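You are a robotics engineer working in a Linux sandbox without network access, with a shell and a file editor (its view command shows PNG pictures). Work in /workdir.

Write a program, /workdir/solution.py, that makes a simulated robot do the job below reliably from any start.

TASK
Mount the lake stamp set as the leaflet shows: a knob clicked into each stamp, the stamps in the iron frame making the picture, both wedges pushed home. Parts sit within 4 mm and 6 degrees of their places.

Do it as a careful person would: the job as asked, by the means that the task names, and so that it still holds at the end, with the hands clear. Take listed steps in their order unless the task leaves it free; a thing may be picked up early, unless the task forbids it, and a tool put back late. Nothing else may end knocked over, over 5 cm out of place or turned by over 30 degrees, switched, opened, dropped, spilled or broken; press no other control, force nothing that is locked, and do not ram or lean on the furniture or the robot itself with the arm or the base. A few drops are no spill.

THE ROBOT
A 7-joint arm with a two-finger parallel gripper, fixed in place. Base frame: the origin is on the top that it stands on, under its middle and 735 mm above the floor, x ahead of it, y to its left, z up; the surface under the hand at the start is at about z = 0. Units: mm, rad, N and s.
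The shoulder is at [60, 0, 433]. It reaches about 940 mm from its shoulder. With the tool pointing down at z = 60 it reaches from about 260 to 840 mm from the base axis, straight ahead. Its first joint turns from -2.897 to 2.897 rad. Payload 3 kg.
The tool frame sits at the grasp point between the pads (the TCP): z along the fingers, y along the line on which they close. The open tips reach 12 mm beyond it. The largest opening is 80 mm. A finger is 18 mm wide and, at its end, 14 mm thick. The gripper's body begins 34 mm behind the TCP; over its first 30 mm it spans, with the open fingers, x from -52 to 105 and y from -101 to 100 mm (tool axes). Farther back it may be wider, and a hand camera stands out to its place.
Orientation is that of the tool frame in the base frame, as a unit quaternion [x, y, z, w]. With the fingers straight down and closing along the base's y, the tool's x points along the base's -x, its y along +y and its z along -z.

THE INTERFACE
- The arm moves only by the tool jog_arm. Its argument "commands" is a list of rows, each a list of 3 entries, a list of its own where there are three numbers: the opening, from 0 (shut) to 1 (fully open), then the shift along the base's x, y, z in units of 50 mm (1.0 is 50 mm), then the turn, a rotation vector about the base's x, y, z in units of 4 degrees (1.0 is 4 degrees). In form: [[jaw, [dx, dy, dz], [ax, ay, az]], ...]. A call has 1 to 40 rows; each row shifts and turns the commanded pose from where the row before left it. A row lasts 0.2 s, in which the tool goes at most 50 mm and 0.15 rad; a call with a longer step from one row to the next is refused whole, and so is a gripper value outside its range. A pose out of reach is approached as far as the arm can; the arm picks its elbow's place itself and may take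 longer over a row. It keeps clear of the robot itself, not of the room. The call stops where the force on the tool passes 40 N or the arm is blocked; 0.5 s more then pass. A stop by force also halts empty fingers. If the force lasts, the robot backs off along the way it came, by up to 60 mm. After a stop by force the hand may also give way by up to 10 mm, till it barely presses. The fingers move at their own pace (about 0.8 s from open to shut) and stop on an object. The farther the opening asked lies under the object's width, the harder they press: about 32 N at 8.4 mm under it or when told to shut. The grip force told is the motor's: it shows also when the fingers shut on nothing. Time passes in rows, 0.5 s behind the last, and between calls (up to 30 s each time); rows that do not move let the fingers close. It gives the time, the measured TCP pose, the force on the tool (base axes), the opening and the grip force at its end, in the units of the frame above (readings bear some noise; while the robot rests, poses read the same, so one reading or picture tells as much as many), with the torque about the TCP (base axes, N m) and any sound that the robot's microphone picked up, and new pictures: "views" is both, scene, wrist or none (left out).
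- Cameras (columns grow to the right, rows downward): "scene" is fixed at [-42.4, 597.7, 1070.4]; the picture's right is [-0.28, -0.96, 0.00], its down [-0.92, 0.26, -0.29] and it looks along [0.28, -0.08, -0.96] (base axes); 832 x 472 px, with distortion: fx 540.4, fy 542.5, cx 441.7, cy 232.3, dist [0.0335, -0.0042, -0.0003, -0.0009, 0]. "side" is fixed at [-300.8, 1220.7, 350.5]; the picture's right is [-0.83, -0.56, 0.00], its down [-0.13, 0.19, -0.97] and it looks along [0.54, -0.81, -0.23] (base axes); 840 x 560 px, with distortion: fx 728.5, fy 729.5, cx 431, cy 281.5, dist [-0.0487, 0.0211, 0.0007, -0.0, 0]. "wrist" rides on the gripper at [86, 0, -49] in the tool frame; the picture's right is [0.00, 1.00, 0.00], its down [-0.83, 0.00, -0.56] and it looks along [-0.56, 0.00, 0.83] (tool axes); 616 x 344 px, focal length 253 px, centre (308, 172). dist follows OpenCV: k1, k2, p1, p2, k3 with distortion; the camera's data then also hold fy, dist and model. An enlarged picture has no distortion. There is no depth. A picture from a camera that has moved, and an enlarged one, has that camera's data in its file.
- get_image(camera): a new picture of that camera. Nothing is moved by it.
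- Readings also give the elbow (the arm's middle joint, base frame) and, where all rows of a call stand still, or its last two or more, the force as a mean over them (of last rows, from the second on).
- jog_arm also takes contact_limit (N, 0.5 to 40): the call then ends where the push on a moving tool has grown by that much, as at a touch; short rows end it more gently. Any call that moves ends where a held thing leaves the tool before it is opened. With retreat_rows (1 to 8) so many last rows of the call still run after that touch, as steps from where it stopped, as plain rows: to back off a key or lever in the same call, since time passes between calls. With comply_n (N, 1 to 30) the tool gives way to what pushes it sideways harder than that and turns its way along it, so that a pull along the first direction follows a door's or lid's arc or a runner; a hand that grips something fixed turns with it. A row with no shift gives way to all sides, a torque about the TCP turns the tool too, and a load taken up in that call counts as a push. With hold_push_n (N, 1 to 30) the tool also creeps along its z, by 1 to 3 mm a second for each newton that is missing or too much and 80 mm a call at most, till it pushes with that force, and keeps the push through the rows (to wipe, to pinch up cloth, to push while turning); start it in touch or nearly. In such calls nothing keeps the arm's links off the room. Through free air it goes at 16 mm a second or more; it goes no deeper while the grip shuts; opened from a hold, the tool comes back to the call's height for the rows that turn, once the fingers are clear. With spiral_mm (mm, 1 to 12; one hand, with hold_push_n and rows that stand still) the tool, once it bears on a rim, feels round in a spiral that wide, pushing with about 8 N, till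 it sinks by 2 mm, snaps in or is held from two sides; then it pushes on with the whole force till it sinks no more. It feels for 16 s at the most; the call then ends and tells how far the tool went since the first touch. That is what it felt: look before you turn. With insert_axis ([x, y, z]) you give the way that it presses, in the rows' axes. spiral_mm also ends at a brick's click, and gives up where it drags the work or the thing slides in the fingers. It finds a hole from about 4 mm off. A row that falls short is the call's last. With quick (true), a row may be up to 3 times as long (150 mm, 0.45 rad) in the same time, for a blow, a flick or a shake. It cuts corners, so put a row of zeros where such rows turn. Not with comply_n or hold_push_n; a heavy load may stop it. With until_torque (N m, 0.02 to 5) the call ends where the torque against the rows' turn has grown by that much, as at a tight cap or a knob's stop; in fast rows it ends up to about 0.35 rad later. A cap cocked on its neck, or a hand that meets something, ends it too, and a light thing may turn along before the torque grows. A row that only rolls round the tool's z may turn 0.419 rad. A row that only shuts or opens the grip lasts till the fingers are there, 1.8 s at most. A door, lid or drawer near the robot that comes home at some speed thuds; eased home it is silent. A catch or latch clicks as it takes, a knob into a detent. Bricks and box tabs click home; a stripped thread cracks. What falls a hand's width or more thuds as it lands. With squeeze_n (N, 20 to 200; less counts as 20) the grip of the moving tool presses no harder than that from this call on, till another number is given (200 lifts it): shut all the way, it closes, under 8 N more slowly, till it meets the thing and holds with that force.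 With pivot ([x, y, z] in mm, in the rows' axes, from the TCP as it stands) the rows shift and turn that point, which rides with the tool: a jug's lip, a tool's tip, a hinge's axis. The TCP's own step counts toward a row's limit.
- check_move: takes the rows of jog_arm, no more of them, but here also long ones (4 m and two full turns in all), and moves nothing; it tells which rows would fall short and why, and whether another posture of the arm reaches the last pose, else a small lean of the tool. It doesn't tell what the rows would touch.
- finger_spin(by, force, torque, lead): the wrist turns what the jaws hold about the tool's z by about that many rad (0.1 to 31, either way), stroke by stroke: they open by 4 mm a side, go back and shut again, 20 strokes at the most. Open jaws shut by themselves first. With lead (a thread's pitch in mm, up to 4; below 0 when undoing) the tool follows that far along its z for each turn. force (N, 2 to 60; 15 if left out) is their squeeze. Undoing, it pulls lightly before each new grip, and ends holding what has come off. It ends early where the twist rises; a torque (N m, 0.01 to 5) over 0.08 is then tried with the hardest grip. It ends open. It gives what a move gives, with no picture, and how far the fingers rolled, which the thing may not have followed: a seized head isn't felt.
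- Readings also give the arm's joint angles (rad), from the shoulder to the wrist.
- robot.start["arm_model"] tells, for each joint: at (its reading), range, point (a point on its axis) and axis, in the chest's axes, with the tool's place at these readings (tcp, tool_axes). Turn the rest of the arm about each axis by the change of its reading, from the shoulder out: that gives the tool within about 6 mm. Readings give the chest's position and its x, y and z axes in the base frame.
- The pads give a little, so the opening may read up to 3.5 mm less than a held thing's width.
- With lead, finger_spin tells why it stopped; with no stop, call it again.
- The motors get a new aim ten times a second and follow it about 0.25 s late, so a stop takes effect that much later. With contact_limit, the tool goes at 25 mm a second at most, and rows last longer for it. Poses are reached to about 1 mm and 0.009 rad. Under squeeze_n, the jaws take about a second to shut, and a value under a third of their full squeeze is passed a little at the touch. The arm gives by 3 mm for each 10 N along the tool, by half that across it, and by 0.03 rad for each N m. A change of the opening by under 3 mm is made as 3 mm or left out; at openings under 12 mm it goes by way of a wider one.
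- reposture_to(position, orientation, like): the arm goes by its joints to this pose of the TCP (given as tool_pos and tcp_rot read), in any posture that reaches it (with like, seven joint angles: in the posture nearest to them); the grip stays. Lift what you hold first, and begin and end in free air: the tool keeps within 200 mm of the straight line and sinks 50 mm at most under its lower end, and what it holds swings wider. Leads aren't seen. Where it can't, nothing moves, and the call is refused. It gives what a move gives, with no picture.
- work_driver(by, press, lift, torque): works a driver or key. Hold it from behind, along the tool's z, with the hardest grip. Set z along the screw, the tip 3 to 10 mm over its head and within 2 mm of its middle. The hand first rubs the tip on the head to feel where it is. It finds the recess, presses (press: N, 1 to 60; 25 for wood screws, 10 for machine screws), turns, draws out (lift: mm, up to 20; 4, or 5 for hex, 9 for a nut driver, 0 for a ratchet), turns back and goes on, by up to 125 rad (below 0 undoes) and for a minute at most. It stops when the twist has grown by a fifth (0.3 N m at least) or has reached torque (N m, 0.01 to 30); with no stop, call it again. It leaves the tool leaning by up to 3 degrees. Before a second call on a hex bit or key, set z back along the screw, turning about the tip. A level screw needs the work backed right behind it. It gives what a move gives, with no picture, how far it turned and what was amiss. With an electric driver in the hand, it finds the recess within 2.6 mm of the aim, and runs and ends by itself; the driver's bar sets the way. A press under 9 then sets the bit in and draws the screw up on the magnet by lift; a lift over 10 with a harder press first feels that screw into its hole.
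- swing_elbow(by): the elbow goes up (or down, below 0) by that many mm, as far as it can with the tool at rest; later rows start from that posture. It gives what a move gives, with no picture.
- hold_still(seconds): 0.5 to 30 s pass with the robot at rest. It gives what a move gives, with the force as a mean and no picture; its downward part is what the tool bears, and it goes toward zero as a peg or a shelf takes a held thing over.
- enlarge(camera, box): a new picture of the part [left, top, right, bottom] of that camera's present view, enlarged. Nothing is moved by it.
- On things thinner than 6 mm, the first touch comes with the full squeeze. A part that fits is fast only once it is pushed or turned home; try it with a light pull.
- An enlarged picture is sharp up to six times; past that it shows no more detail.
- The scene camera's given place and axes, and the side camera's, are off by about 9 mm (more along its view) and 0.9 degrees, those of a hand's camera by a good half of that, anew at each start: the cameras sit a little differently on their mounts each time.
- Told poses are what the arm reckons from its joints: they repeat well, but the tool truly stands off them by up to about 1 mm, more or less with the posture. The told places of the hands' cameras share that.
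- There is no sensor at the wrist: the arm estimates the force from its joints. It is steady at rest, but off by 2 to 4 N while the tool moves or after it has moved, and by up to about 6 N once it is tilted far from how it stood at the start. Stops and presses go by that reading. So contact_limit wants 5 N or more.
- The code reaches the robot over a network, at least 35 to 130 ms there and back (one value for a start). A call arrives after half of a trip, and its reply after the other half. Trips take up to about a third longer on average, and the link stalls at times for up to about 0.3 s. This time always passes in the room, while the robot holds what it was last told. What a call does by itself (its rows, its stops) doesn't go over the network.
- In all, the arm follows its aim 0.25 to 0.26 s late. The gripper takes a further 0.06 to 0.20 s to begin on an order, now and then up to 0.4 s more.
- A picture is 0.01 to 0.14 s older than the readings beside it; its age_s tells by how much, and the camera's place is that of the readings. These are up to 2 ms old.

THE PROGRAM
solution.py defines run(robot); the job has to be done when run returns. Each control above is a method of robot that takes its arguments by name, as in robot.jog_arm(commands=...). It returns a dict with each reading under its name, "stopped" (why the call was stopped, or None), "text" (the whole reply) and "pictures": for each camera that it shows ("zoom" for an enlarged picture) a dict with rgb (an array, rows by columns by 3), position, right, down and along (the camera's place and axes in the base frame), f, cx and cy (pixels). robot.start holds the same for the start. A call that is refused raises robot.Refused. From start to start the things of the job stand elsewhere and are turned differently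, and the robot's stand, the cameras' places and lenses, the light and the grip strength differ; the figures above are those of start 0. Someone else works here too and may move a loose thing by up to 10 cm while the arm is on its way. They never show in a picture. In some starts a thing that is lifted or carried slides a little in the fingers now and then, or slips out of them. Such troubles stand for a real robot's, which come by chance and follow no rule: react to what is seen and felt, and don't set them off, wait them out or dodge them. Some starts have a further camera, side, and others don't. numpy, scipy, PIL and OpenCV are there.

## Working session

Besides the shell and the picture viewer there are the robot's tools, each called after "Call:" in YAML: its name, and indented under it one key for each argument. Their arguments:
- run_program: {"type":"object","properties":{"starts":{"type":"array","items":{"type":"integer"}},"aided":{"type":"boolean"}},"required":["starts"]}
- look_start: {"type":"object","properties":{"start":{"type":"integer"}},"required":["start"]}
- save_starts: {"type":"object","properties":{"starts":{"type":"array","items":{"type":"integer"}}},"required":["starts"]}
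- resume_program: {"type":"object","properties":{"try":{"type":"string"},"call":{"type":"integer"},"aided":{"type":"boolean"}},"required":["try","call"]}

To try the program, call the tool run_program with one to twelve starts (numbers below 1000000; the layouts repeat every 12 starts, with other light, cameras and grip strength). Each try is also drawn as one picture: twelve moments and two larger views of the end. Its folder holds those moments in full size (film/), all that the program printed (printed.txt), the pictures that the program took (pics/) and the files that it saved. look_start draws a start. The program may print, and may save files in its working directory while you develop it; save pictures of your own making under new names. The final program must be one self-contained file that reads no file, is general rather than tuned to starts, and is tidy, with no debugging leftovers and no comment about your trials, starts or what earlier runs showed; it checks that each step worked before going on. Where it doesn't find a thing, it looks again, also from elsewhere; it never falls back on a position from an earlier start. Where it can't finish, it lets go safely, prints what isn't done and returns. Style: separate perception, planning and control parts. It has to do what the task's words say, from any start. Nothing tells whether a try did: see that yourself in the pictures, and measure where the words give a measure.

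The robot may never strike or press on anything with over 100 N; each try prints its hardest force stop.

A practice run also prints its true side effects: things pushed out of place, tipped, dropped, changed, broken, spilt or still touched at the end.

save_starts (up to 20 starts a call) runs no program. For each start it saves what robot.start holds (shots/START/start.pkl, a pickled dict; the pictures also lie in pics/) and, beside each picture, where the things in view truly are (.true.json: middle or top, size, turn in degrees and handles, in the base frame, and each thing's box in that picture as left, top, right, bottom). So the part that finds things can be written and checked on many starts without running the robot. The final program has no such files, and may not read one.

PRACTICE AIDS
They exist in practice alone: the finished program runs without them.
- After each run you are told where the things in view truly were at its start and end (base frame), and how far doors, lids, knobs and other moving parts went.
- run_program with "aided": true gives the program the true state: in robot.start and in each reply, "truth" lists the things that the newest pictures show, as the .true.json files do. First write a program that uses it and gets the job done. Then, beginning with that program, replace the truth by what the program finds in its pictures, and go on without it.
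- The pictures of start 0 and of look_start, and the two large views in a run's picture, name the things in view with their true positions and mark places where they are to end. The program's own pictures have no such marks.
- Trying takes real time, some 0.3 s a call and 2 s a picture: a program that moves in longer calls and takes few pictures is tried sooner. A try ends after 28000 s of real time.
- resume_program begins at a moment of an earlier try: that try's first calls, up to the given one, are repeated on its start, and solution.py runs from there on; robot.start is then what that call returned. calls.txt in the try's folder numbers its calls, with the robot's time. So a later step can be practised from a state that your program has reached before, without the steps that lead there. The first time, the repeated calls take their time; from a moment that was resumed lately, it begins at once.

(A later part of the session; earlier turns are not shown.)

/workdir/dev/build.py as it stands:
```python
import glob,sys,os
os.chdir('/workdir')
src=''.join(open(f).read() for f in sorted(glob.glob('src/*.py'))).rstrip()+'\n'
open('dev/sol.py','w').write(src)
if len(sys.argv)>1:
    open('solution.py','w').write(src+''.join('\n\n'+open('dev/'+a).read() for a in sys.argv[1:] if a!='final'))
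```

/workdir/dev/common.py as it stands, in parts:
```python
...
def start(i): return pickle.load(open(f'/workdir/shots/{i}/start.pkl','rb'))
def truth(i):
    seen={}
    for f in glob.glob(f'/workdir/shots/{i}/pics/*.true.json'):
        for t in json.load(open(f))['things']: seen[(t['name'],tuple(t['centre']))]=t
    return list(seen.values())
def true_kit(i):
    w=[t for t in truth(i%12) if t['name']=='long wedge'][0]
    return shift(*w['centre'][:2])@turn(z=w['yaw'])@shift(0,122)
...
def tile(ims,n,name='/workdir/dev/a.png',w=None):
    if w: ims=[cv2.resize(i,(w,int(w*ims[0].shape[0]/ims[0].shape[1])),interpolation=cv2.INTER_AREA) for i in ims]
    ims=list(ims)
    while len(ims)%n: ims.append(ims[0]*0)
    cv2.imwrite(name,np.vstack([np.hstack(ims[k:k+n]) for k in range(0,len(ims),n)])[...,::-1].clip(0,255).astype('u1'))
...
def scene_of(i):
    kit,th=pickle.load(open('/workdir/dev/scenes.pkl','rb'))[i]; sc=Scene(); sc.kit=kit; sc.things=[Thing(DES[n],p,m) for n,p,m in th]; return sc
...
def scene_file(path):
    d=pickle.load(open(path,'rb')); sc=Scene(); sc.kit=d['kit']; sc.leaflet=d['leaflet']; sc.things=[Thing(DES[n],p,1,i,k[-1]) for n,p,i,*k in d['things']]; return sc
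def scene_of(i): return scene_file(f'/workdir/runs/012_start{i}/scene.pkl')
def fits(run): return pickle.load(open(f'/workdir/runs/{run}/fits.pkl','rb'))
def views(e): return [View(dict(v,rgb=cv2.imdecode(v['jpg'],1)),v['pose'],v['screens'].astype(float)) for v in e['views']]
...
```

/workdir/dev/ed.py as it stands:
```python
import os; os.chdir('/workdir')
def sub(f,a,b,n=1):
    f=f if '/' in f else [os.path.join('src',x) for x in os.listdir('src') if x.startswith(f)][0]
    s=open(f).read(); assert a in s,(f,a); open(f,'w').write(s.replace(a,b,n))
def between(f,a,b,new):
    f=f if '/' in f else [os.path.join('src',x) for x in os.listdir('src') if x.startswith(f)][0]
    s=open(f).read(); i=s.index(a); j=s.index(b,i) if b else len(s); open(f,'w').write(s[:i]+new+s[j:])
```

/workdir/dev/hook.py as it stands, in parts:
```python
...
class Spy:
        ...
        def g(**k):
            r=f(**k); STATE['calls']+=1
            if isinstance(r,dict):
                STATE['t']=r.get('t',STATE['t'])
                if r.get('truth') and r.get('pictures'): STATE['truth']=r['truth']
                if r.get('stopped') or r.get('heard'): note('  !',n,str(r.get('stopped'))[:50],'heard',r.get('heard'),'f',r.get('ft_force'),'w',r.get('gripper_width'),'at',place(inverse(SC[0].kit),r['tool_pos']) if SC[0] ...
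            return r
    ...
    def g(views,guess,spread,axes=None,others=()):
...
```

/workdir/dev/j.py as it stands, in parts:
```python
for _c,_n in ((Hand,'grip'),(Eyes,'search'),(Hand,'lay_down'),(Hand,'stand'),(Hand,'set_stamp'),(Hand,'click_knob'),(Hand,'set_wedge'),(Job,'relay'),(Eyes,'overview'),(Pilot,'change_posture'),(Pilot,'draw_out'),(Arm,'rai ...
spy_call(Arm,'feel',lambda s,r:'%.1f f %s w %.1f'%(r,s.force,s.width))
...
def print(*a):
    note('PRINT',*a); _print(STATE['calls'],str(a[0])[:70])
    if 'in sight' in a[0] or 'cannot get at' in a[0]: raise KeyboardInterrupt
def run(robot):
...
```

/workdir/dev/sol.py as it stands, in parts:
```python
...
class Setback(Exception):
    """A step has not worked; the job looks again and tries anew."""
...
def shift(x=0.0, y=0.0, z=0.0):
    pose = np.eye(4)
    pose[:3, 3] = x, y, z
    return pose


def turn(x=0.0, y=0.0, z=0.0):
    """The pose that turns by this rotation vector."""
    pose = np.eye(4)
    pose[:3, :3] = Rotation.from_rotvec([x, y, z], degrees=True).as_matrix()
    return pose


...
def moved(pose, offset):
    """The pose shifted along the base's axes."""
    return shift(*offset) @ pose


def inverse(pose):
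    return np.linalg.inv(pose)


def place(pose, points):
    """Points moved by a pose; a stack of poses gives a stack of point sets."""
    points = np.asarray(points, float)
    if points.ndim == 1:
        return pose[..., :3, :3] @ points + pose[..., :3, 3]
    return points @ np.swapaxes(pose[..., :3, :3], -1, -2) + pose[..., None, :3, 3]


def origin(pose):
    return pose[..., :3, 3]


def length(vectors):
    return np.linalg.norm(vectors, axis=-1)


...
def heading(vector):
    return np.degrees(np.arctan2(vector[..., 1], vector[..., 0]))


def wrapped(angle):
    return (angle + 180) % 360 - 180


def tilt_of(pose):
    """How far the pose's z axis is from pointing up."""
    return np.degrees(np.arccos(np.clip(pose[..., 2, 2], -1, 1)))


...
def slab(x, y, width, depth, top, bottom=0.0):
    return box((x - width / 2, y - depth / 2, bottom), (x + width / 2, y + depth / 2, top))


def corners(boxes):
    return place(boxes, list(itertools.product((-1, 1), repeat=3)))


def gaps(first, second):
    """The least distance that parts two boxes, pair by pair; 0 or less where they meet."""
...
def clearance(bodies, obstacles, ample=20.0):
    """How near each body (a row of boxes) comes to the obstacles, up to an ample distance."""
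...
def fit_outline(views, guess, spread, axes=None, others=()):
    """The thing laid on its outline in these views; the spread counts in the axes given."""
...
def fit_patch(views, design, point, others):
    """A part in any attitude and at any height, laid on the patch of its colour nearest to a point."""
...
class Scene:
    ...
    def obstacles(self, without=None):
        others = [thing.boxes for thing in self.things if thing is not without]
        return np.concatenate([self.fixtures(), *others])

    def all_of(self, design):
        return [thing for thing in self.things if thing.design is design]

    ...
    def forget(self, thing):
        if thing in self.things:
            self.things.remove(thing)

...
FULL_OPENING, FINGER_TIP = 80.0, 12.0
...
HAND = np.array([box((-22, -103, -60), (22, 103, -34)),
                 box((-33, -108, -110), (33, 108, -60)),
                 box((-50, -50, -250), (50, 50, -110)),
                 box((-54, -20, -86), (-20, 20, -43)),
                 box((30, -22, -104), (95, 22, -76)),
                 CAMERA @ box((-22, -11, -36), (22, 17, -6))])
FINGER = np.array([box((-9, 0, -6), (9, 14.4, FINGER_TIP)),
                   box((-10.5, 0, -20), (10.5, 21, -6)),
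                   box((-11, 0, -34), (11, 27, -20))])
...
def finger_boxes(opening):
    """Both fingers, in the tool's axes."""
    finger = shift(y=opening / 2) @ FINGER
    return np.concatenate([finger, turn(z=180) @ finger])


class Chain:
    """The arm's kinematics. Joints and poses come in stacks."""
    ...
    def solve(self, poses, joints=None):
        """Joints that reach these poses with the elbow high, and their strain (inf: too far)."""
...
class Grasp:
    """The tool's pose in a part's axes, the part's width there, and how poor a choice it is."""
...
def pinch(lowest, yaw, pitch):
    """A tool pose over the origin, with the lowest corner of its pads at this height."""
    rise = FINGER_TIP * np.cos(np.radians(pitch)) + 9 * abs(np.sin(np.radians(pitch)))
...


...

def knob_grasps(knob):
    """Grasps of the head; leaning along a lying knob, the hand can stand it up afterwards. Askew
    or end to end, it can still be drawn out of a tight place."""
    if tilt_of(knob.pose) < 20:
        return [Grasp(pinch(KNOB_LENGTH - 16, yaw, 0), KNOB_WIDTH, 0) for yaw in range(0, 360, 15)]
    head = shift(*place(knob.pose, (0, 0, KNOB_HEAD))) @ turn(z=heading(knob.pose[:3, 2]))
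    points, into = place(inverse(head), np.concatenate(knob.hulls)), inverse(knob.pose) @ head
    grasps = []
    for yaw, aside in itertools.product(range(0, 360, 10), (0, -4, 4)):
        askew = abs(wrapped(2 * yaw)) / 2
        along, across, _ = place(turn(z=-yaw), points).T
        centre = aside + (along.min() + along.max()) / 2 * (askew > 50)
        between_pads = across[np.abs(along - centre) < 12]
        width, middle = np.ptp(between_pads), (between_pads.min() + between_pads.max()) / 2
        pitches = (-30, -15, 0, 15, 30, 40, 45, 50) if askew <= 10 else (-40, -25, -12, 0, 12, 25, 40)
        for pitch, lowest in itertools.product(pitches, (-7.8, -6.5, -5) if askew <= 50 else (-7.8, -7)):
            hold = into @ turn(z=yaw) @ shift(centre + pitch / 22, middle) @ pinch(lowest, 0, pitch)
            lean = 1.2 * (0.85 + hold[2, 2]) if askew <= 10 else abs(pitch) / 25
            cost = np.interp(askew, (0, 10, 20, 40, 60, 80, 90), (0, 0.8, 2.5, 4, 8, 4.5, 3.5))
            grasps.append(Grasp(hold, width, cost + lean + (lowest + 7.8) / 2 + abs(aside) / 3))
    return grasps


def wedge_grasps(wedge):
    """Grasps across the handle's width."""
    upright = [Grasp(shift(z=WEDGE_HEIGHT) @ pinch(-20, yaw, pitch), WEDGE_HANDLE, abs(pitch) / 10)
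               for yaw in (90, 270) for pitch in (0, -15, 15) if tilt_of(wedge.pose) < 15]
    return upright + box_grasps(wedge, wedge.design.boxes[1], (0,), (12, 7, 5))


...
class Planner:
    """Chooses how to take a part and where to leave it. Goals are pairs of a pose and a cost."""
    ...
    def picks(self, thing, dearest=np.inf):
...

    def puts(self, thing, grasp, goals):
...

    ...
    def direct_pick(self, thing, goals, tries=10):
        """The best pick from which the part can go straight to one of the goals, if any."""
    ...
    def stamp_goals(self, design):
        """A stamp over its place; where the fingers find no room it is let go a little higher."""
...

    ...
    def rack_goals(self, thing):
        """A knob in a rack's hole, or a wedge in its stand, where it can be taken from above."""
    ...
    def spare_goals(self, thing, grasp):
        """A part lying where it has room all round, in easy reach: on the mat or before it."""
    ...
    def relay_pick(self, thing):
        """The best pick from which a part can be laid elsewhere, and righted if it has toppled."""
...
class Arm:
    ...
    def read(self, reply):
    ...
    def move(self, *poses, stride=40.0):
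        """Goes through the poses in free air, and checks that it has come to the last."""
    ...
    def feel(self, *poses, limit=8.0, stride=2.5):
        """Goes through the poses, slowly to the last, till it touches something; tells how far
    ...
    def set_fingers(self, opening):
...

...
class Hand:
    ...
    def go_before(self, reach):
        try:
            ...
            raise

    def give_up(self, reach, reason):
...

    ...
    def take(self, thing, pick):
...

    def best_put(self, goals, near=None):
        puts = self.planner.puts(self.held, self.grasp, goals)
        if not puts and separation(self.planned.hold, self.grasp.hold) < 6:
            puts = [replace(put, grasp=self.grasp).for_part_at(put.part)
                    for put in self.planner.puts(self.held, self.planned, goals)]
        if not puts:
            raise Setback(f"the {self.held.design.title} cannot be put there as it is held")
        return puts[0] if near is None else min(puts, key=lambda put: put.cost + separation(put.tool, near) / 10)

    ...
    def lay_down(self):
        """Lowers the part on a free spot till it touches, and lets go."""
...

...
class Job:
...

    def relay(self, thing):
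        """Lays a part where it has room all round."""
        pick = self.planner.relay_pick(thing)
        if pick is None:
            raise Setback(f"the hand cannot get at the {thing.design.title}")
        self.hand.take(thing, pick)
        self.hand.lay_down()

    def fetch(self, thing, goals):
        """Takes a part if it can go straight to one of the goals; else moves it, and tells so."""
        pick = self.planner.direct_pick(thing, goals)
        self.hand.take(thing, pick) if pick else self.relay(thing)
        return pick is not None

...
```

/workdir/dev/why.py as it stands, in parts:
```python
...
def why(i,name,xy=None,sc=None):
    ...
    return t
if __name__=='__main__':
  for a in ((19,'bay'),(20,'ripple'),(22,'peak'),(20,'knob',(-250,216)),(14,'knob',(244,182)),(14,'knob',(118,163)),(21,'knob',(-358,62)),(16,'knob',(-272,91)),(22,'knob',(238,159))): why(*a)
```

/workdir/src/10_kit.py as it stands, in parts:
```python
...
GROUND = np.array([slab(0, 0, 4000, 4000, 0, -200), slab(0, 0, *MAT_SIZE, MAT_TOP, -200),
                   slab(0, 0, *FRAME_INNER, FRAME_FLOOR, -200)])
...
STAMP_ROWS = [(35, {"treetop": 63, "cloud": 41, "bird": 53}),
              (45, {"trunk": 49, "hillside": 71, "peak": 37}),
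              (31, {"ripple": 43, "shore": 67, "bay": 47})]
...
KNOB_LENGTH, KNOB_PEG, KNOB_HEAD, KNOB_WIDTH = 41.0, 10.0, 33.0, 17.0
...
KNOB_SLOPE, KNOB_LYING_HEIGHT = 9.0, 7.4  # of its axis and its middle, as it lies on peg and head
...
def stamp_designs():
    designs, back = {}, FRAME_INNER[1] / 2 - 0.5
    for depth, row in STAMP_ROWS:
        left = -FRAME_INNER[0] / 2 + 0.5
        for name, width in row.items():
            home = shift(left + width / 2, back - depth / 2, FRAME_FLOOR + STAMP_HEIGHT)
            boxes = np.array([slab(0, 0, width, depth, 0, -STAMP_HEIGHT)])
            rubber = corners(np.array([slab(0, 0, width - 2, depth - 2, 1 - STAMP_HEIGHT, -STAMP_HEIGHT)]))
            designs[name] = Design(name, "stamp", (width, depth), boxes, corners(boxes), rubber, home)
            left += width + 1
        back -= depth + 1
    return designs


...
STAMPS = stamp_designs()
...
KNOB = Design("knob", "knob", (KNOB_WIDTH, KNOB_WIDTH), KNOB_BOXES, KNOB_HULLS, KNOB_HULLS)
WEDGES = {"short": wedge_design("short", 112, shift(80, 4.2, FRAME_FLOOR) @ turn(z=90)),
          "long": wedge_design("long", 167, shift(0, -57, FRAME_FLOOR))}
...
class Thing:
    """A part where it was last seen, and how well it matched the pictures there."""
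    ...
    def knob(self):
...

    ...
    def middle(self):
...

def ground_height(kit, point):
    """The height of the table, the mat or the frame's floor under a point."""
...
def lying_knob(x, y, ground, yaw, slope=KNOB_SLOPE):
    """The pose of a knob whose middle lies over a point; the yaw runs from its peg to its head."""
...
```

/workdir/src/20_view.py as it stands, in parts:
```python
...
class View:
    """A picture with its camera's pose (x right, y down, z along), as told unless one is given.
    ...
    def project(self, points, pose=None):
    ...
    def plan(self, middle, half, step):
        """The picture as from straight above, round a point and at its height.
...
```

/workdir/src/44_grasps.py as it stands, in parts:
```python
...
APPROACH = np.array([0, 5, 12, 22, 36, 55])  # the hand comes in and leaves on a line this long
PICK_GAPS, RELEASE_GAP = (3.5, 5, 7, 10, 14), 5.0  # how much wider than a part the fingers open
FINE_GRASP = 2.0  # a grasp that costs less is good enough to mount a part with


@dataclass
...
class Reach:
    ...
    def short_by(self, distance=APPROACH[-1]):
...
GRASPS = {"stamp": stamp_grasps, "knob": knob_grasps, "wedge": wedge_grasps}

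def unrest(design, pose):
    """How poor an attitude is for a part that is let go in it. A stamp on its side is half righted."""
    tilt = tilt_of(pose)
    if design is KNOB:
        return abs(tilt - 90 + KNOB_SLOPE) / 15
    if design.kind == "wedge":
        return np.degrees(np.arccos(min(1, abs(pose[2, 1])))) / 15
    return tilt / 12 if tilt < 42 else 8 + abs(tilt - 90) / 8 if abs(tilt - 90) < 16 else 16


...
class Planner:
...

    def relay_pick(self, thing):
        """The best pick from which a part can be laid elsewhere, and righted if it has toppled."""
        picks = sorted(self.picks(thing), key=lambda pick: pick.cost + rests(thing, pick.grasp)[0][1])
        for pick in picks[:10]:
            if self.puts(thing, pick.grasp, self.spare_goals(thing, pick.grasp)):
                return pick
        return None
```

```bash
cd /workdir/dev; cat > t5.py <<'EOF'
from common import *
F=fits('016_start6'); d=STAMPS['cloud']
for ins in (0,1,2,3,4):
    d.painted=corners(np.array([slab(0,0,41-ins,35-ins,-19,-20)])); o=[]
    for i in (25,26,27):
        e=F[i]; V=views(e); f=fit_patch(V,d,Thing(KNOB,e['guess']).middle,[]); g=fit_outline(V,f,(6,6,6,15,15,15)); o.append('%.2f %.2f z%.1f t%.0f'%(f.match,g.match,g.middle[2],tilt_of(g.pose)))
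    print(ins,o)
EOF
python3 t5.py; cat > plan.py <<'EOF'
from common import *
for i in [int(a) for a in sys.argv[1:]] or (0,13,14,15,16,17,6,19,20,21,22,23):
    sc=scene_of(i); pl=Planner(Chain(start(i)),sc); out=[]; t0=time.time()
    for _,row in STAMP_ROWS:
        for n in row:
            t=sc.all_of(STAMPS[n])[0]; g=pl.stamp_goals(t.design); d=pl.direct_pick(t,g); p=d or pl.relay_pick(t)
            out.append('' if d else n[:4]+('%.0f'%p.cost if p else 'NONE'))
            t.pose=sc.kit@t.design.home
        for n in row:
            if not sc.all_of(KNOB): continue
            k=min(sc.all_of(KNOB),key=pl.effort); d=pl.direct_pick(k,pl.rack_goals(k)); p=d or pl.relay_pick(k)
            ask=lambda p:np.degrees(np.arcsin(abs(p.tool[:3,1]@k.pose[:3,2])))
            out.append('D' if d else ('r%.0f/%.0f'%(p.cost,ask(p)) if p else 'NONE'+str(place(inverse(sc.kit),k.middle)[:2].round()))); sc.forget(k); sc.all_of(STAMPS[n])[0].knobbed=True
    print(i,' '.join(o for o in out if o),[len(pl.picks(sc.all_of(w)[0],2)) for w in WEDGES.values()],round(time.time()-t0),flush=True)
EOF
python3 plan.py 0 13 14 15 16 17 > /tmp/p1 & python3 plan.py 6 19 20 21 22 23 > /tmp/p2; wait; cat /tmp/p1 /tmp/p2
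```

```text
0 ['0.65 0.65 z13.3 t170', '0.62 0.62 z14.4 t165', '0.71 0.71 z13.5 t167']
1 ['0.74 0.74 z14.2 t174', '0.72 0.72 z14.6 t171', '0.77 0.77 z14.2 t172']
2 ['0.84 0.84 z14.9 t178', '0.82 0.83 z15.1 t176', '0.85 0.85 z15.0 t176']
3 ['0.90 0.90 z15.5 t179', '0.90 0.90 z15.6 t179', '0.89 0.89 z15.6 t179']
4 ['0.84 0.84 z16.1 t177', '0.84 0.84 z16.1 t179', '0.85 0.85 z16.3 t176']
0 tree6 bird8 D D D peak6 r3/10 r4/10 r5/80 ripp3 shor1 r5/30 r7/39 r7/40 [5, 6] 30
13 bird8 D D r2/0 D r5/10 r5/39 ripp3 shor3 r5/39 r8/69 NONE[189.  99.] [5, 6] 32
14 bird9 D D D trun6 D r5/30 r6/76 ripp6 shor6 r7/74 NONE[247. 181.] NONE[118. 164.] [5, 6] 25
15 clou5 bird9 D r3/0 r4/10 r5/81 D r6/76 ripp3 shor7 r7/65 r8/76 r9/59 [5, 6] 34
16 D D r3/0 D r5/20 r7/29 ripp7 shor6 bay6 r7/68 NONE[-228.   96.] NONE[-272.   91.] [5, 6] 26
17 clou7 bird7 r2/0 D r3/10 peak2 r5/30 r5/80 r5/80 r5/80 r7/74 r7/76 [5, 6] 39
6 bird6 D D r2/0 r3/10 r3/10 D r4/20 r7/40 r9/49 [5, 6] 37
19 bird8 D D D D r3/10 r6/30 ripp3 shor1 bay9 r7/40 r11/39 NONE[267. 156.] [6, 6] 25
20 bird6 r2/0 D D peak6 r2/0 D r3/10 ripp14 r6/39 r6/40 r8/81 [5, 6] 37
21 bird6 D D r2/0 r2/0 D r6/20 ripp7 shor1 r7/77 r8/20 r10/49 [5, 6] 34
22 clou5 bird6 D D D peak7 D D r3/0 shorNONE r5/82 r7/77 r7/39 [5, 6] 29
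23 bird6 D D D D r2/0 r3/0 shor6 r6/80 r6/78 r6/20 [5, 6] 33
```

```bash
cd /workdir/dev; sed -i 's/width - 2, depth - 2, 1 - STAMP/width - 3, depth - 3, 1 - STAMP/' ../src/10_kit.py; python3 build.py; python3 -c "
from why import *
for a in ((13,'knob',(189,99)),(14,'knob',(247,181)),(14,'knob',(118,164)),(16,'knob',(-228,96)),(16,'knob',(-272,91)),(19,'knob',(267,156)),(22,'shore'),(22,'knob',(238,159))):
    t=why(*a); sc=scene_of(a[0]); print('    yaw',round(heading((inverse(sc.kit)@t.pose)[:3,2])),'match')
for r in ('022_start1','022_start2','022_start16'):
    sc=scene_file(f'/workdir/runs/{r}/scene1.pkl'); print(r,[(place(inverse(sc.kit),t.middle).round().astype(int).tolist(),round(tilt_of(t.pose))) for t in sc.all_of(KNOB)], place(inverse(sc.kit),origin(sc.leaflet)))
"
```

```text
13 knob base [406. 242.  13.] kit [188.6  99.2  11.3] tilt 85.0 2028 f 106 h 325 g 432 ik 1788 w 2028 fg 0 fgh 0 +ik 0 +w 0 0
    yaw 0 match
14 knob base [485.  83.   7.] kit [247.1 180.8   6.2] tilt 84.0 2028 f 837 h 74 g 226 ik 1755 w 1880 fg 23 fgh 0 +ik 0 +w 0 0
    yaw 150 match
14 knob base [469. 212.  17.] kit [118.  164.   16.9] tilt 140.0 2028 f 105 h 3 g 31 ik 1740 w 1843 fg 4 fgh 0 +ik 0 +w 0 0
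    yaw 99 match
16 knob base [351. 708.  13.] kit [-228.    96.3   12.6] tilt 82.0 2028 f 100 h 1568 g 1116 ik 1055 w 2002 fg 44 fgh 34 +ik 25 +w 25 25
    yaw 161 match
16 knob base [345. 752.  13.] kit [-272.1   90.9   12.9] tilt 82.0 2028 f 94 h 1873 g 1116 ik 437 w 2028 fg 59 fgh 56 +ik 0 +w 0 0
    yaw 124 match
19 knob base [462. 164.  13.] kit [267.3 155.8  11.4] tilt 82.0 2028 f 272 h 783 g 432 ik 1803 w 2028 fg 0 fgh 0 +ik 0 +w 0 0
    yaw -179 match
22 shore base [673. -31.  10.] kit [-23.1 192.5   9.6] tilt 7.0 732 f 2 h 10 g 342 ik 717 w 599 fg 2 fgh 0 +ik 0 +w 0 0
    yaw -14 match
22 knob base [ 465. -192.   13.] kit [237.6 159.2  12.7] tilt 80.0 2028 f 46 h 69 g 1800 ik 1806 w 1962 fg 45 fgh 5 +ik 5 +w 5 5
    yaw -133 match
022_start1 [([135, -28, 13], 81), ([-139, -28, 13], 81), ([-196, 98, 13], 81), ([188, 100, 13], 81), ([134, 94, 13], 81), ([-274, 10, 13], 81), ([-260, 91, 13], 81), ([-341, 49, 11], 103), ([342, 116, 10], 66)] [  0. 182.   0.]
022_start2 [([211, 32, 13], 81), ([28, 130, 13], 81), ([-191, 151, 13], 81), ([118, 163, 17], 127), ([247, 181, 7], 81), ([-282, 7, 12], 81), ([-300, 151, 13], 81), ([-274, 61, 13], 81), ([325, 135, 13], 81)] [ -0. 182.   0.]
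022_start16 [([-117, 6, 13], 81), ([173, -18, 13], 81), ([176, 105, 13], 81), ([-211, -19, 13], 81), ([-52, 110, 13], 81), ([216, 88, 13], 81), ([119, 77, 13], 81), ([-228, 96, 13], 81), ([-272, 91, 13], 81)] [ -0. 182.   0.]
```

```bash
cd /workdir/dev; cat > _e.py <<'EOF'
from ed import *
between('44_','def knob_grasps','def wedge_grasps','''def knob_grasps(knob):
    """Grasps of the head; leaning along a lying knob, the hand can stand it up afterwards. By the
    neck, askew or end to end, it can still be drawn out of a tight place."""
    if tilt_of(knob.pose) < 20:
        return [Grasp(pinch(KNOB_LENGTH - 16, yaw, 0), KNOB_WIDTH, 0) for yaw in range(0, 360, 15)]
    grasps, into, points = [], inverse(knob.pose), np.concatenate(knob.hulls)
    for yaw in range(0, 360, 10):
        askew = abs(wrapped(2 * yaw)) / 2
        stations = {KNOB_HEAD: 0, 29: 1.3, 37: 1.3, 20.5: 2.2, 11: 2.5} if askew <= 50 else {20.5: 0}
        pitches = (-30, -15, 0, 15, 30, 40, 45, 50) if askew <= 10 else (-40, -25, -12, 0, 12, 25, 40)
        for station, aside in itertools.product(stations, (0,) if askew <= 50 else (0, -3, 3)):
            axes = shift(*place(knob.pose, (0, 0, station))) @ turn(z=heading(knob.pose[:3, 2]) + yaw)
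            along, across, _ = place(inverse(axes), points).T
            across = across[np.abs(along - aside) < 12]
            lowest = -7.8 + (KNOB_HEAD - station) * np.sin(np.radians(KNOB_SLOPE))
            cost = np.interp(askew, (0, 10, 20, 40, 60, 80, 90), (0, 0.8, 2.5, 4, 8, 4.5, 3.5))
            for pitch, rise in itertools.product(pitches, (0, 1.3, 2.8)):
                centre = shift(aside + pitch / 22, (across.min() + across.max()) / 2)
                hold = into @ axes @ centre @ pinch(lowest + rise, 0, pitch)
                lean = 1.2 * (0.85 + hold[2, 2]) if askew <= 10 else abs(pitch) / 25
                shallow = rise / 2 * (1 if station > 25 else 2)
                grasps.append(Grasp(hold, np.ptp(across), cost + stations[station] + lean + shallow + abs(aside) / 3))
    return grasps


''')
s=open('dev/plan.py').read()
open('dev/plan.py','w').write(s.replace("    for _,row in STAMP_ROWS:","""    for k in sc.all_of(KNOB):
        if abs(tilt_of(k.pose)-82)<6: k.pose=lying_knob(*k.middle[:2],ground_height(sc.kit,k.middle),heading(k.pose[:3,2]))
    for _,row in STAMP_ROWS:""").replace("'r%.0f/%.0f'%(p.cost,ask(p))","'r%.0f/%.0f/%.0f'%(p.cost,ask(p),p.grasp.width)"))
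EOF
python3 _e.py; python3 build.py; python3 plan.py 0 13 14 15 16 17 > /tmp/p1 & python3 plan.py 6 19 20 21 22 23 > /tmp/p2; wait; cat /tmp/p1 /tmp/p2; python3 -c "
from common import *
sc=scene_of(22); print(place(inverse(sc.kit),origin(sc.leaflet)), [t for t in truth(22) if 'shore' in t['name']])
ims=[]
for i in (10,22):
    P=start(i)['pictures']
    for c in ('scene','wrist'):
        v=View(P[c]); u=v.project(place(true_kit(i),(-23,192,10))); ims.append(cv2.resize(cv2.getRectSubPix(v.rgb,(160,120),tuple(map(float,u))),(480,360),interpolation=cv2.INTER_CUBIC))
tile(ims,2)"
```

```text
0 tree6 bird8 D D D peak6 r3/10/19 r4/10/19 r4/10/17 ripp3 shor1 r5/30/21 r6/39/29 r7/39/23 [5, 6] 31
13 bird8 D D r2/0/17 D r5/10/19 r5/0/12 ripp3 shor3 r5/39/27 r5/39/27 r5/81/42 [5, 6] 41
14 bird9 D D D trun6 D r5/30/21 r5/77/41 ripp6 shor6 r6/0/17 r6/77/41 NONE[247. 181.] [5, 6] 27
15 clou5 bird9 D r2/0/17 r4/0/17 D r3/10/19 r7/77/41 ripp3 shor7 r7/30/23 r8/9/17 NONE[256. 108.] [5, 6] 36
16 D r1/0/17 D r2/0/17 r4/20/20 r7/30/20 ripp7 shor6 bay6 r7/68/41 NONE[-228.   96.] r5/0/12 [5, 6] 31
17 clou7 bird7 r1/0/17 D r3/10/19 peak2 r4/0/17 D r4/0/12 r5/81/42 r6/77/41 r7/68/41 [5, 6] 50
6 bird6 D D r1/0/17 r2/10/19 D D r4/20/20 r5/81/42 r6/90/41 [5, 6] 38
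19 bird8 D D D D r4/0/12 r5/81/42 ripp3 shor1 bay9 r3/10/19 r6/30/21 r5/0/12 [6, 6] 31
20 bird6 D D D peak6 r2/0/17 r2/0/17 r3/10/19 ripp14 r4/0/12 r4/0/12 r8/81/42 [5, 6] 50
21 bird6 D r1/0/17 r2/0/17 D r3/10/19 r6/20/20 ripp7 shor1 r6/77/41 r7/77/41 r8/20/20 [5, 6] 38
22 clou5 bird6 D D r2/0/17 peak7 D r2/0/17 D shorNONE r5/81/42 r6/77/41 r7/30/27 [5, 6] 32
23 bird6 D D r1/0/17 D r1/0/17 D shor6 r5/10/17 r6/81/42 r5/81/42 [5, 6] 37
[  0. 182.   0.] [{'name': 'shore stamp', 'centre': [258.0, 179.0, 10.0], 'size': [67.0, 31.0, 20.0], 'yaw': 98.0, 'tilt': 0, 'foot_top_z': [0.0, 20.0], 'box': [306, 221, 330, 253]}]
```

View /workdir/dev/a.png

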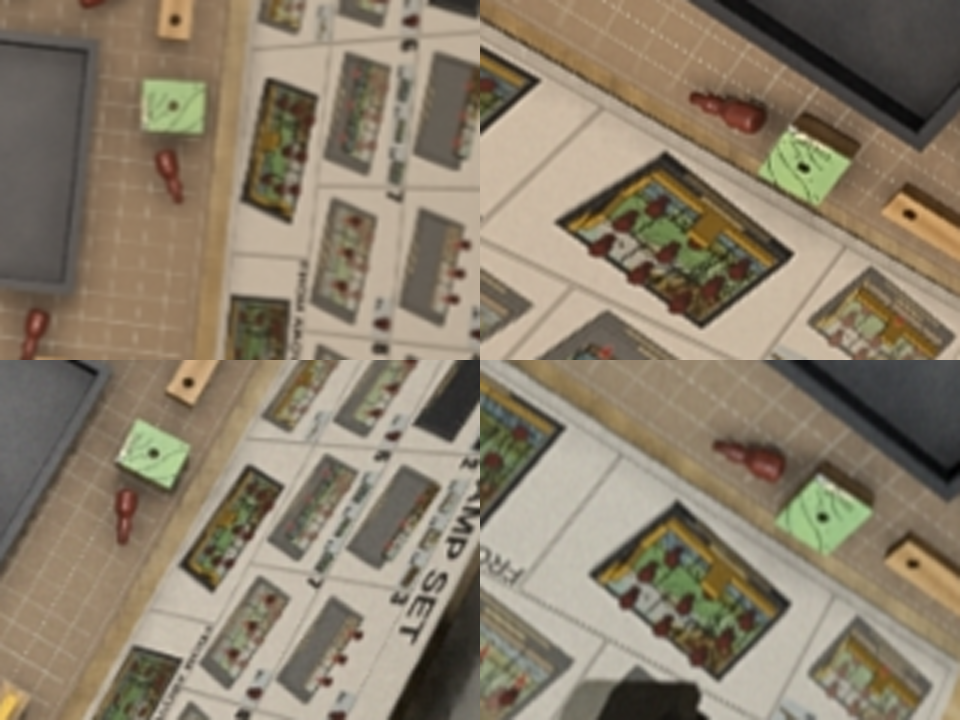

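```bash
cd /workdir/dev; cat > why2.py <<'EOF'
from common import *
import collections
NAMES=['st0','st1','st2','st3']+['wall']*4+['rackR','rackL','standS','standL','room','leaflet']
def why(i,xy,keep=False,sc=None):
    sc=sc or scene_of(i); pl=Planner(Chain(start(i)),sc); ik=inverse(sc.kit)
    for k in sc.all_of(KNOB):
        if abs(tilt_of(k.pose)-82)<6: k.pose=lying_knob(*k.middle[:2],ground_height(sc.kit,k.middle),heading(k.pose[:3,2]))
    t=min(sc.all_of(KNOB),key=lambda k:length(place(ik,k.middle)[:2]-xy))
    sc.things=[t]+[o for o in sc.things if o is not t and (o.design.kind=='wedge' or keep and o.design is KNOB)]
    G=knob_grasps(t); tools=np.array([t.pose@g.hold for g in G]); ob=sc.obstacles(t)
    F=tools[:,None]@np.array([finger_boxes(g.width+3.5) for g in G]); H=tools[:,None]@HAND
    f=clearance(F,ob,1)>.7; h=clearance(H,ob,1)>.7; g=(clearance(F,sc.kit@GROUND,1)>.3)&(clearance(H,sc.kit@GROUND,1)>.3); q,s=pl.chain.solve(tools); r=np.isfinite(s)
    P=pl.picks(t)
    print(i,place(ik,t.middle).round(1),'yaw',heading((ik@t.pose)[:3,2]).round(),len(G),'f',f.sum(),'h',h.sum(),'g',g.sum(),'ik',r.sum(),'fg',(f&g).sum(),'fh',(f&h).sum(),'fgh',(f&g&h).sum(),'+ik',(f&g&h&r).sum(),'picks',len(P),[len(pl.puts(t,p.grasp,pl.spare_goals(t,p.grasp))) for p in P[:3]])
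    c=collections.Counter()
    for j in np.flatnonzero(f&g&r):
        for a,hb in enumerate(H[j]):
            d=gaps(np.repeat(hb[None],len(ob),0),ob)
            for b in np.flatnonzero(d<.7): c[a,NAMES[b] if b<len(NAMES) else int(b)]+=1
    print('   ',c.most_common(6))
if __name__=='__main__':
    why(14,(247,181)); why(15,(256,108)); why(16,(-228,96),1); why(16,(-272,91),1)
EOF
python3 why2.py
```

```text
14 [247.1 180.8   7.4] yaw 150.0 3282 f 1722 h 224 g 616 ik 2844 fg 83 fh 193 fgh 0 +ik 0 picks 0 []
    [((1, 'leaflet'), 55), ((2, 'leaflet'), 55), ((0, 'leaflet'), 51), ((3, 'leaflet'), 27), ((4, 'leaflet'), 27), ((5, 'leaflet'), 27)]
15 [256.4 108.5  13.4] yaw -164.0 3282 f 0 h 1071 g 2916 ik 2910 fg 0 fh 0 fgh 0 +ik 0 picks 0 []
    []
16 [-228.    96.3   13.4] yaw 161.0 3282 f 0 h 2494 g 2916 ik 1794 fg 0 fh 0 fgh 0 +ik 0 picks 0 []
    []
16 [-272.1   90.9   13.4] yaw 124.0 3282 f 62 h 2981 g 2916 ik 801 fg 55 fh 58 fgh 52 +ik 0 picks 0 []
    []
```

```bash
cd /workdir/dev; cat > _e.py <<'EOF'
from ed import *
open('src/44_grasps.py','a').write('''
    def shove(self, thing):
        """Where the shut fingers start and end to push a part to a place of easier grasps, if any."""
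        grasps, moves = [grasp for grasp in GRASPS[thing.design.kind](thing) if grasp.cost < 4.5], []
        for way, span in itertools.product(range(0, 360, 20), (20, 45, 80)):
            path = np.array([shift(*place(turn(z=way), (part, 0, 0))) for part in range(0, span + 1, 5)])
            rooms = [clearance(path[:, None] @ thing.boxes, solids, 0.0)
                     for solids in (self.scene.obstacles(thing), self.scene.kit @ GROUND)]
            if all(room.min() > room[0] - 1.5 for room in rooms):
                picks = self.reaches(thing, [(grasp, path[-1] @ thing.pose, grasp.cost) for grasp in grasps], (7,))
                moves.append((min([12] + [pick.cost for pick in picks]) + span / 60, way, path))
        best, least = None, np.inf
        for cost, way, path in sorted(moves, key=lambda move: move[0]):
            stages, options = [], pushes(thing, way, ground_height(self.scene.kit, thing.middle))
            for step in path[[0, len(path) // 2, -1]] if cost < least - 1 else []:
                reaches = self.reaches(thing, [(push, step @ thing.pose, push.cost) for push in options], (PUSH_GAP,))
                stages.append({id(reach.grasp): reach for reach in reaches})
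                options = [reach.grasp for reach in reaches]
            for push in options if stages else []:
                worst = cost + max(stage[id(push)].cost for stage in stages)
                if worst < least:
                    best, least = (stages[0][id(push)], stages[-1][id(push)]), worst
        return best
''')
sub('44_','''def unrest(''','''def pushes(thing, way, ground):
    """Poses of the shut fingers just behind a part, to push it in this direction."""
    axes = shift(*thing.middle[:2], ground) @ turn(z=way)
    along, across, _ = place(inverse(axes), np.concatenate(thing.hulls)).T
    found = []
    for yaw, pitch, aside, lowest in itertools.product(range(0, 360, 30), (-30, -15, 0, 15, 30), (0, -6, 6), (2, 8)):
        tool = pinch(lowest, yaw, pitch)
        front = corners(tool @ finger_boxes(0)[::len(FINGER)])[..., 0].max()
        start = axes @ shift(along.min() - front - 2.5, aside) @ tool
        cost = abs(wrapped(4 * yaw)) / 120 + abs(pitch) / 30 + abs(aside) / 6 + lowest / 4
        found.append(Grasp(inverse(thing.pose) @ start, -PUSH_GAP, cost))
    return found


def unrest(''')
sub('44_','along, across, _ = place(inverse(axes), np.concatenate(thing.hulls)).T\n    found = []','rear = place(inverse(axes), np.concatenate(thing.hulls))[:, 0].min()\n    found = []')
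sub('44_','shift(along.min() - front','shift(rear - front')
sub('44_','FINE_GRASP = 2.0','PUSH_GAP = 6.0  # the room that shut fingers like to have round them\nFINE_GRASP = 2.0')
sub('66_','''    def best_put(''','''    def shove(self, thing, start, end):
        """Comes down behind a part with the fingers shut, and pushes it gently."""
        self.arm.set_fingers(0)
        self.go_before(start)
        thing.inspected = False
        if self.arm.feel(start.short_by(25), start.tool) > 2.5:
            self.give_up(start, f"the fingers have met something behind the {thing.design.title}")
        self.arm.feel(end.tool, limit=7)
        self.planner.failures.append(start.tool)
        thing.pose = moved(thing.pose, 0.8 * (origin(self.arm.pose) - origin(start.tool)))
        self.arm.move(moved(self.arm.pose, start.back * APPROACH[-1]), stride=15)
        self.arm.set_fingers(FULL_OPENING)

    def best_put(''')
between('80_','    def relay','    def fetch','''    def relay(self, thing):
        """Lays a part where it has room all round; with no fair grasp, pushes it out of its corner."""
        pick = self.planner.relay_pick(thing)
        poor = pick is None or thing.design is KNOB and pick.cost > POOR_GRASP
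        if poor and (stroke := self.planner.shove(thing)):
            return self.hand.shove(thing, *stroke)
        if pick is None:
            thing.inspected = False
            raise Setback(f"the hand cannot get at the {thing.design.title}")
        self.hand.take(thing, pick)
        self.hand.lay_down()

''')
sub('44_','''to mount a part with
''','''to mount a part with
POOR_GRASP = 7.5  # rather than taken with a dearer grasp, a knob is pushed aside
''')
sub('dev/j.py',"(Eyes,'search'),","(Eyes,'search'),(Hand,'shove'),")
sub('dev/j.py'," or 'cannot get at' in a[0]","")
EOF
python3 _e.py; cd ..; python3 dev/build.py hook.py j.py; cd dev; cat > d2.py <<'EOF'
from common import *
for i,xy,keep in ((14,(247,181),0),(15,(256,108),0),(16,(-228,96),1),(16,(-272,91),1),(20,(-251,216),0),(21,(-359,62),0),(22,(238,159),0),(14,(118,164),0),(0,(259,93),0),(14,(-191,151),0)):
    sc=scene_of(i); pl=Planner(Chain(start(i)),sc); ik=inverse(sc.kit)
    for k in sc.all_of(KNOB):
        if abs(tilt_of(k.pose)-82)<6: k.pose=lying_knob(*k.middle[:2],ground_height(sc.kit,k.middle),heading(k.pose[:3,2]))
    t=min(sc.all_of(KNOB),key=lambda k:length(place(ik,k.middle)[:2]-xy))
    sc.things=[t]+[o for o in sc.things if o is not t and (o.design.kind=='wedge' or keep and o.design is KNOB)]
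    t0=time.time(); s=pl.shove(t); print(i,xy,s and (place(ik,origin(s[0].tool)).round(),place(ik,origin(s[1].tool)).round(),round(180-tilt_of(s[0].tool)),round(s[0].cost,1),s[0].opening),round(time.time()-t0))
EOF
python3 d2.py
```

```text
14 (247, 181) (array([219., 158.,  20.]), array([258., 180.,  20.]), 0, np.float64(7.0), np.float64(0.0)) 2
15 (256, 108) (array([294., 109.,  20.]), array([275., 106.,  20.]), 0, np.float64(3.4), np.float64(0.0)) 1
16 (-228, 96) None 4
16 (-272, 91) None 6
20 (-251, 216) (array([-237.,  185.,   17.]), array([-245.,  203.,   17.]), 30, np.float64(3.6), np.float64(0.0)) 12
21 (-359, 62) (array([-353.,   99.,   17.]), array([-352.,   19.,   17.]), 30, np.float64(5.3), np.float64(0.0)) 12
22 (238, 159) (array([269., 156.,  20.]), array([249., 158.,  20.]), 0, np.float64(1.6), np.float64(0.0)) 2
14 (118, 164) None 0
0 (259, 93) (array([222.,  87.,  20.]), array([301., 101.,  20.]), 0, np.float64(1.5), np.float64(0.0)) 1
14 (-191, 151) (array([-153.,  150.,   22.]), array([-172.,  154.,   22.]), 15, np.float64(3.3), np.float64(0.0)) 1
```

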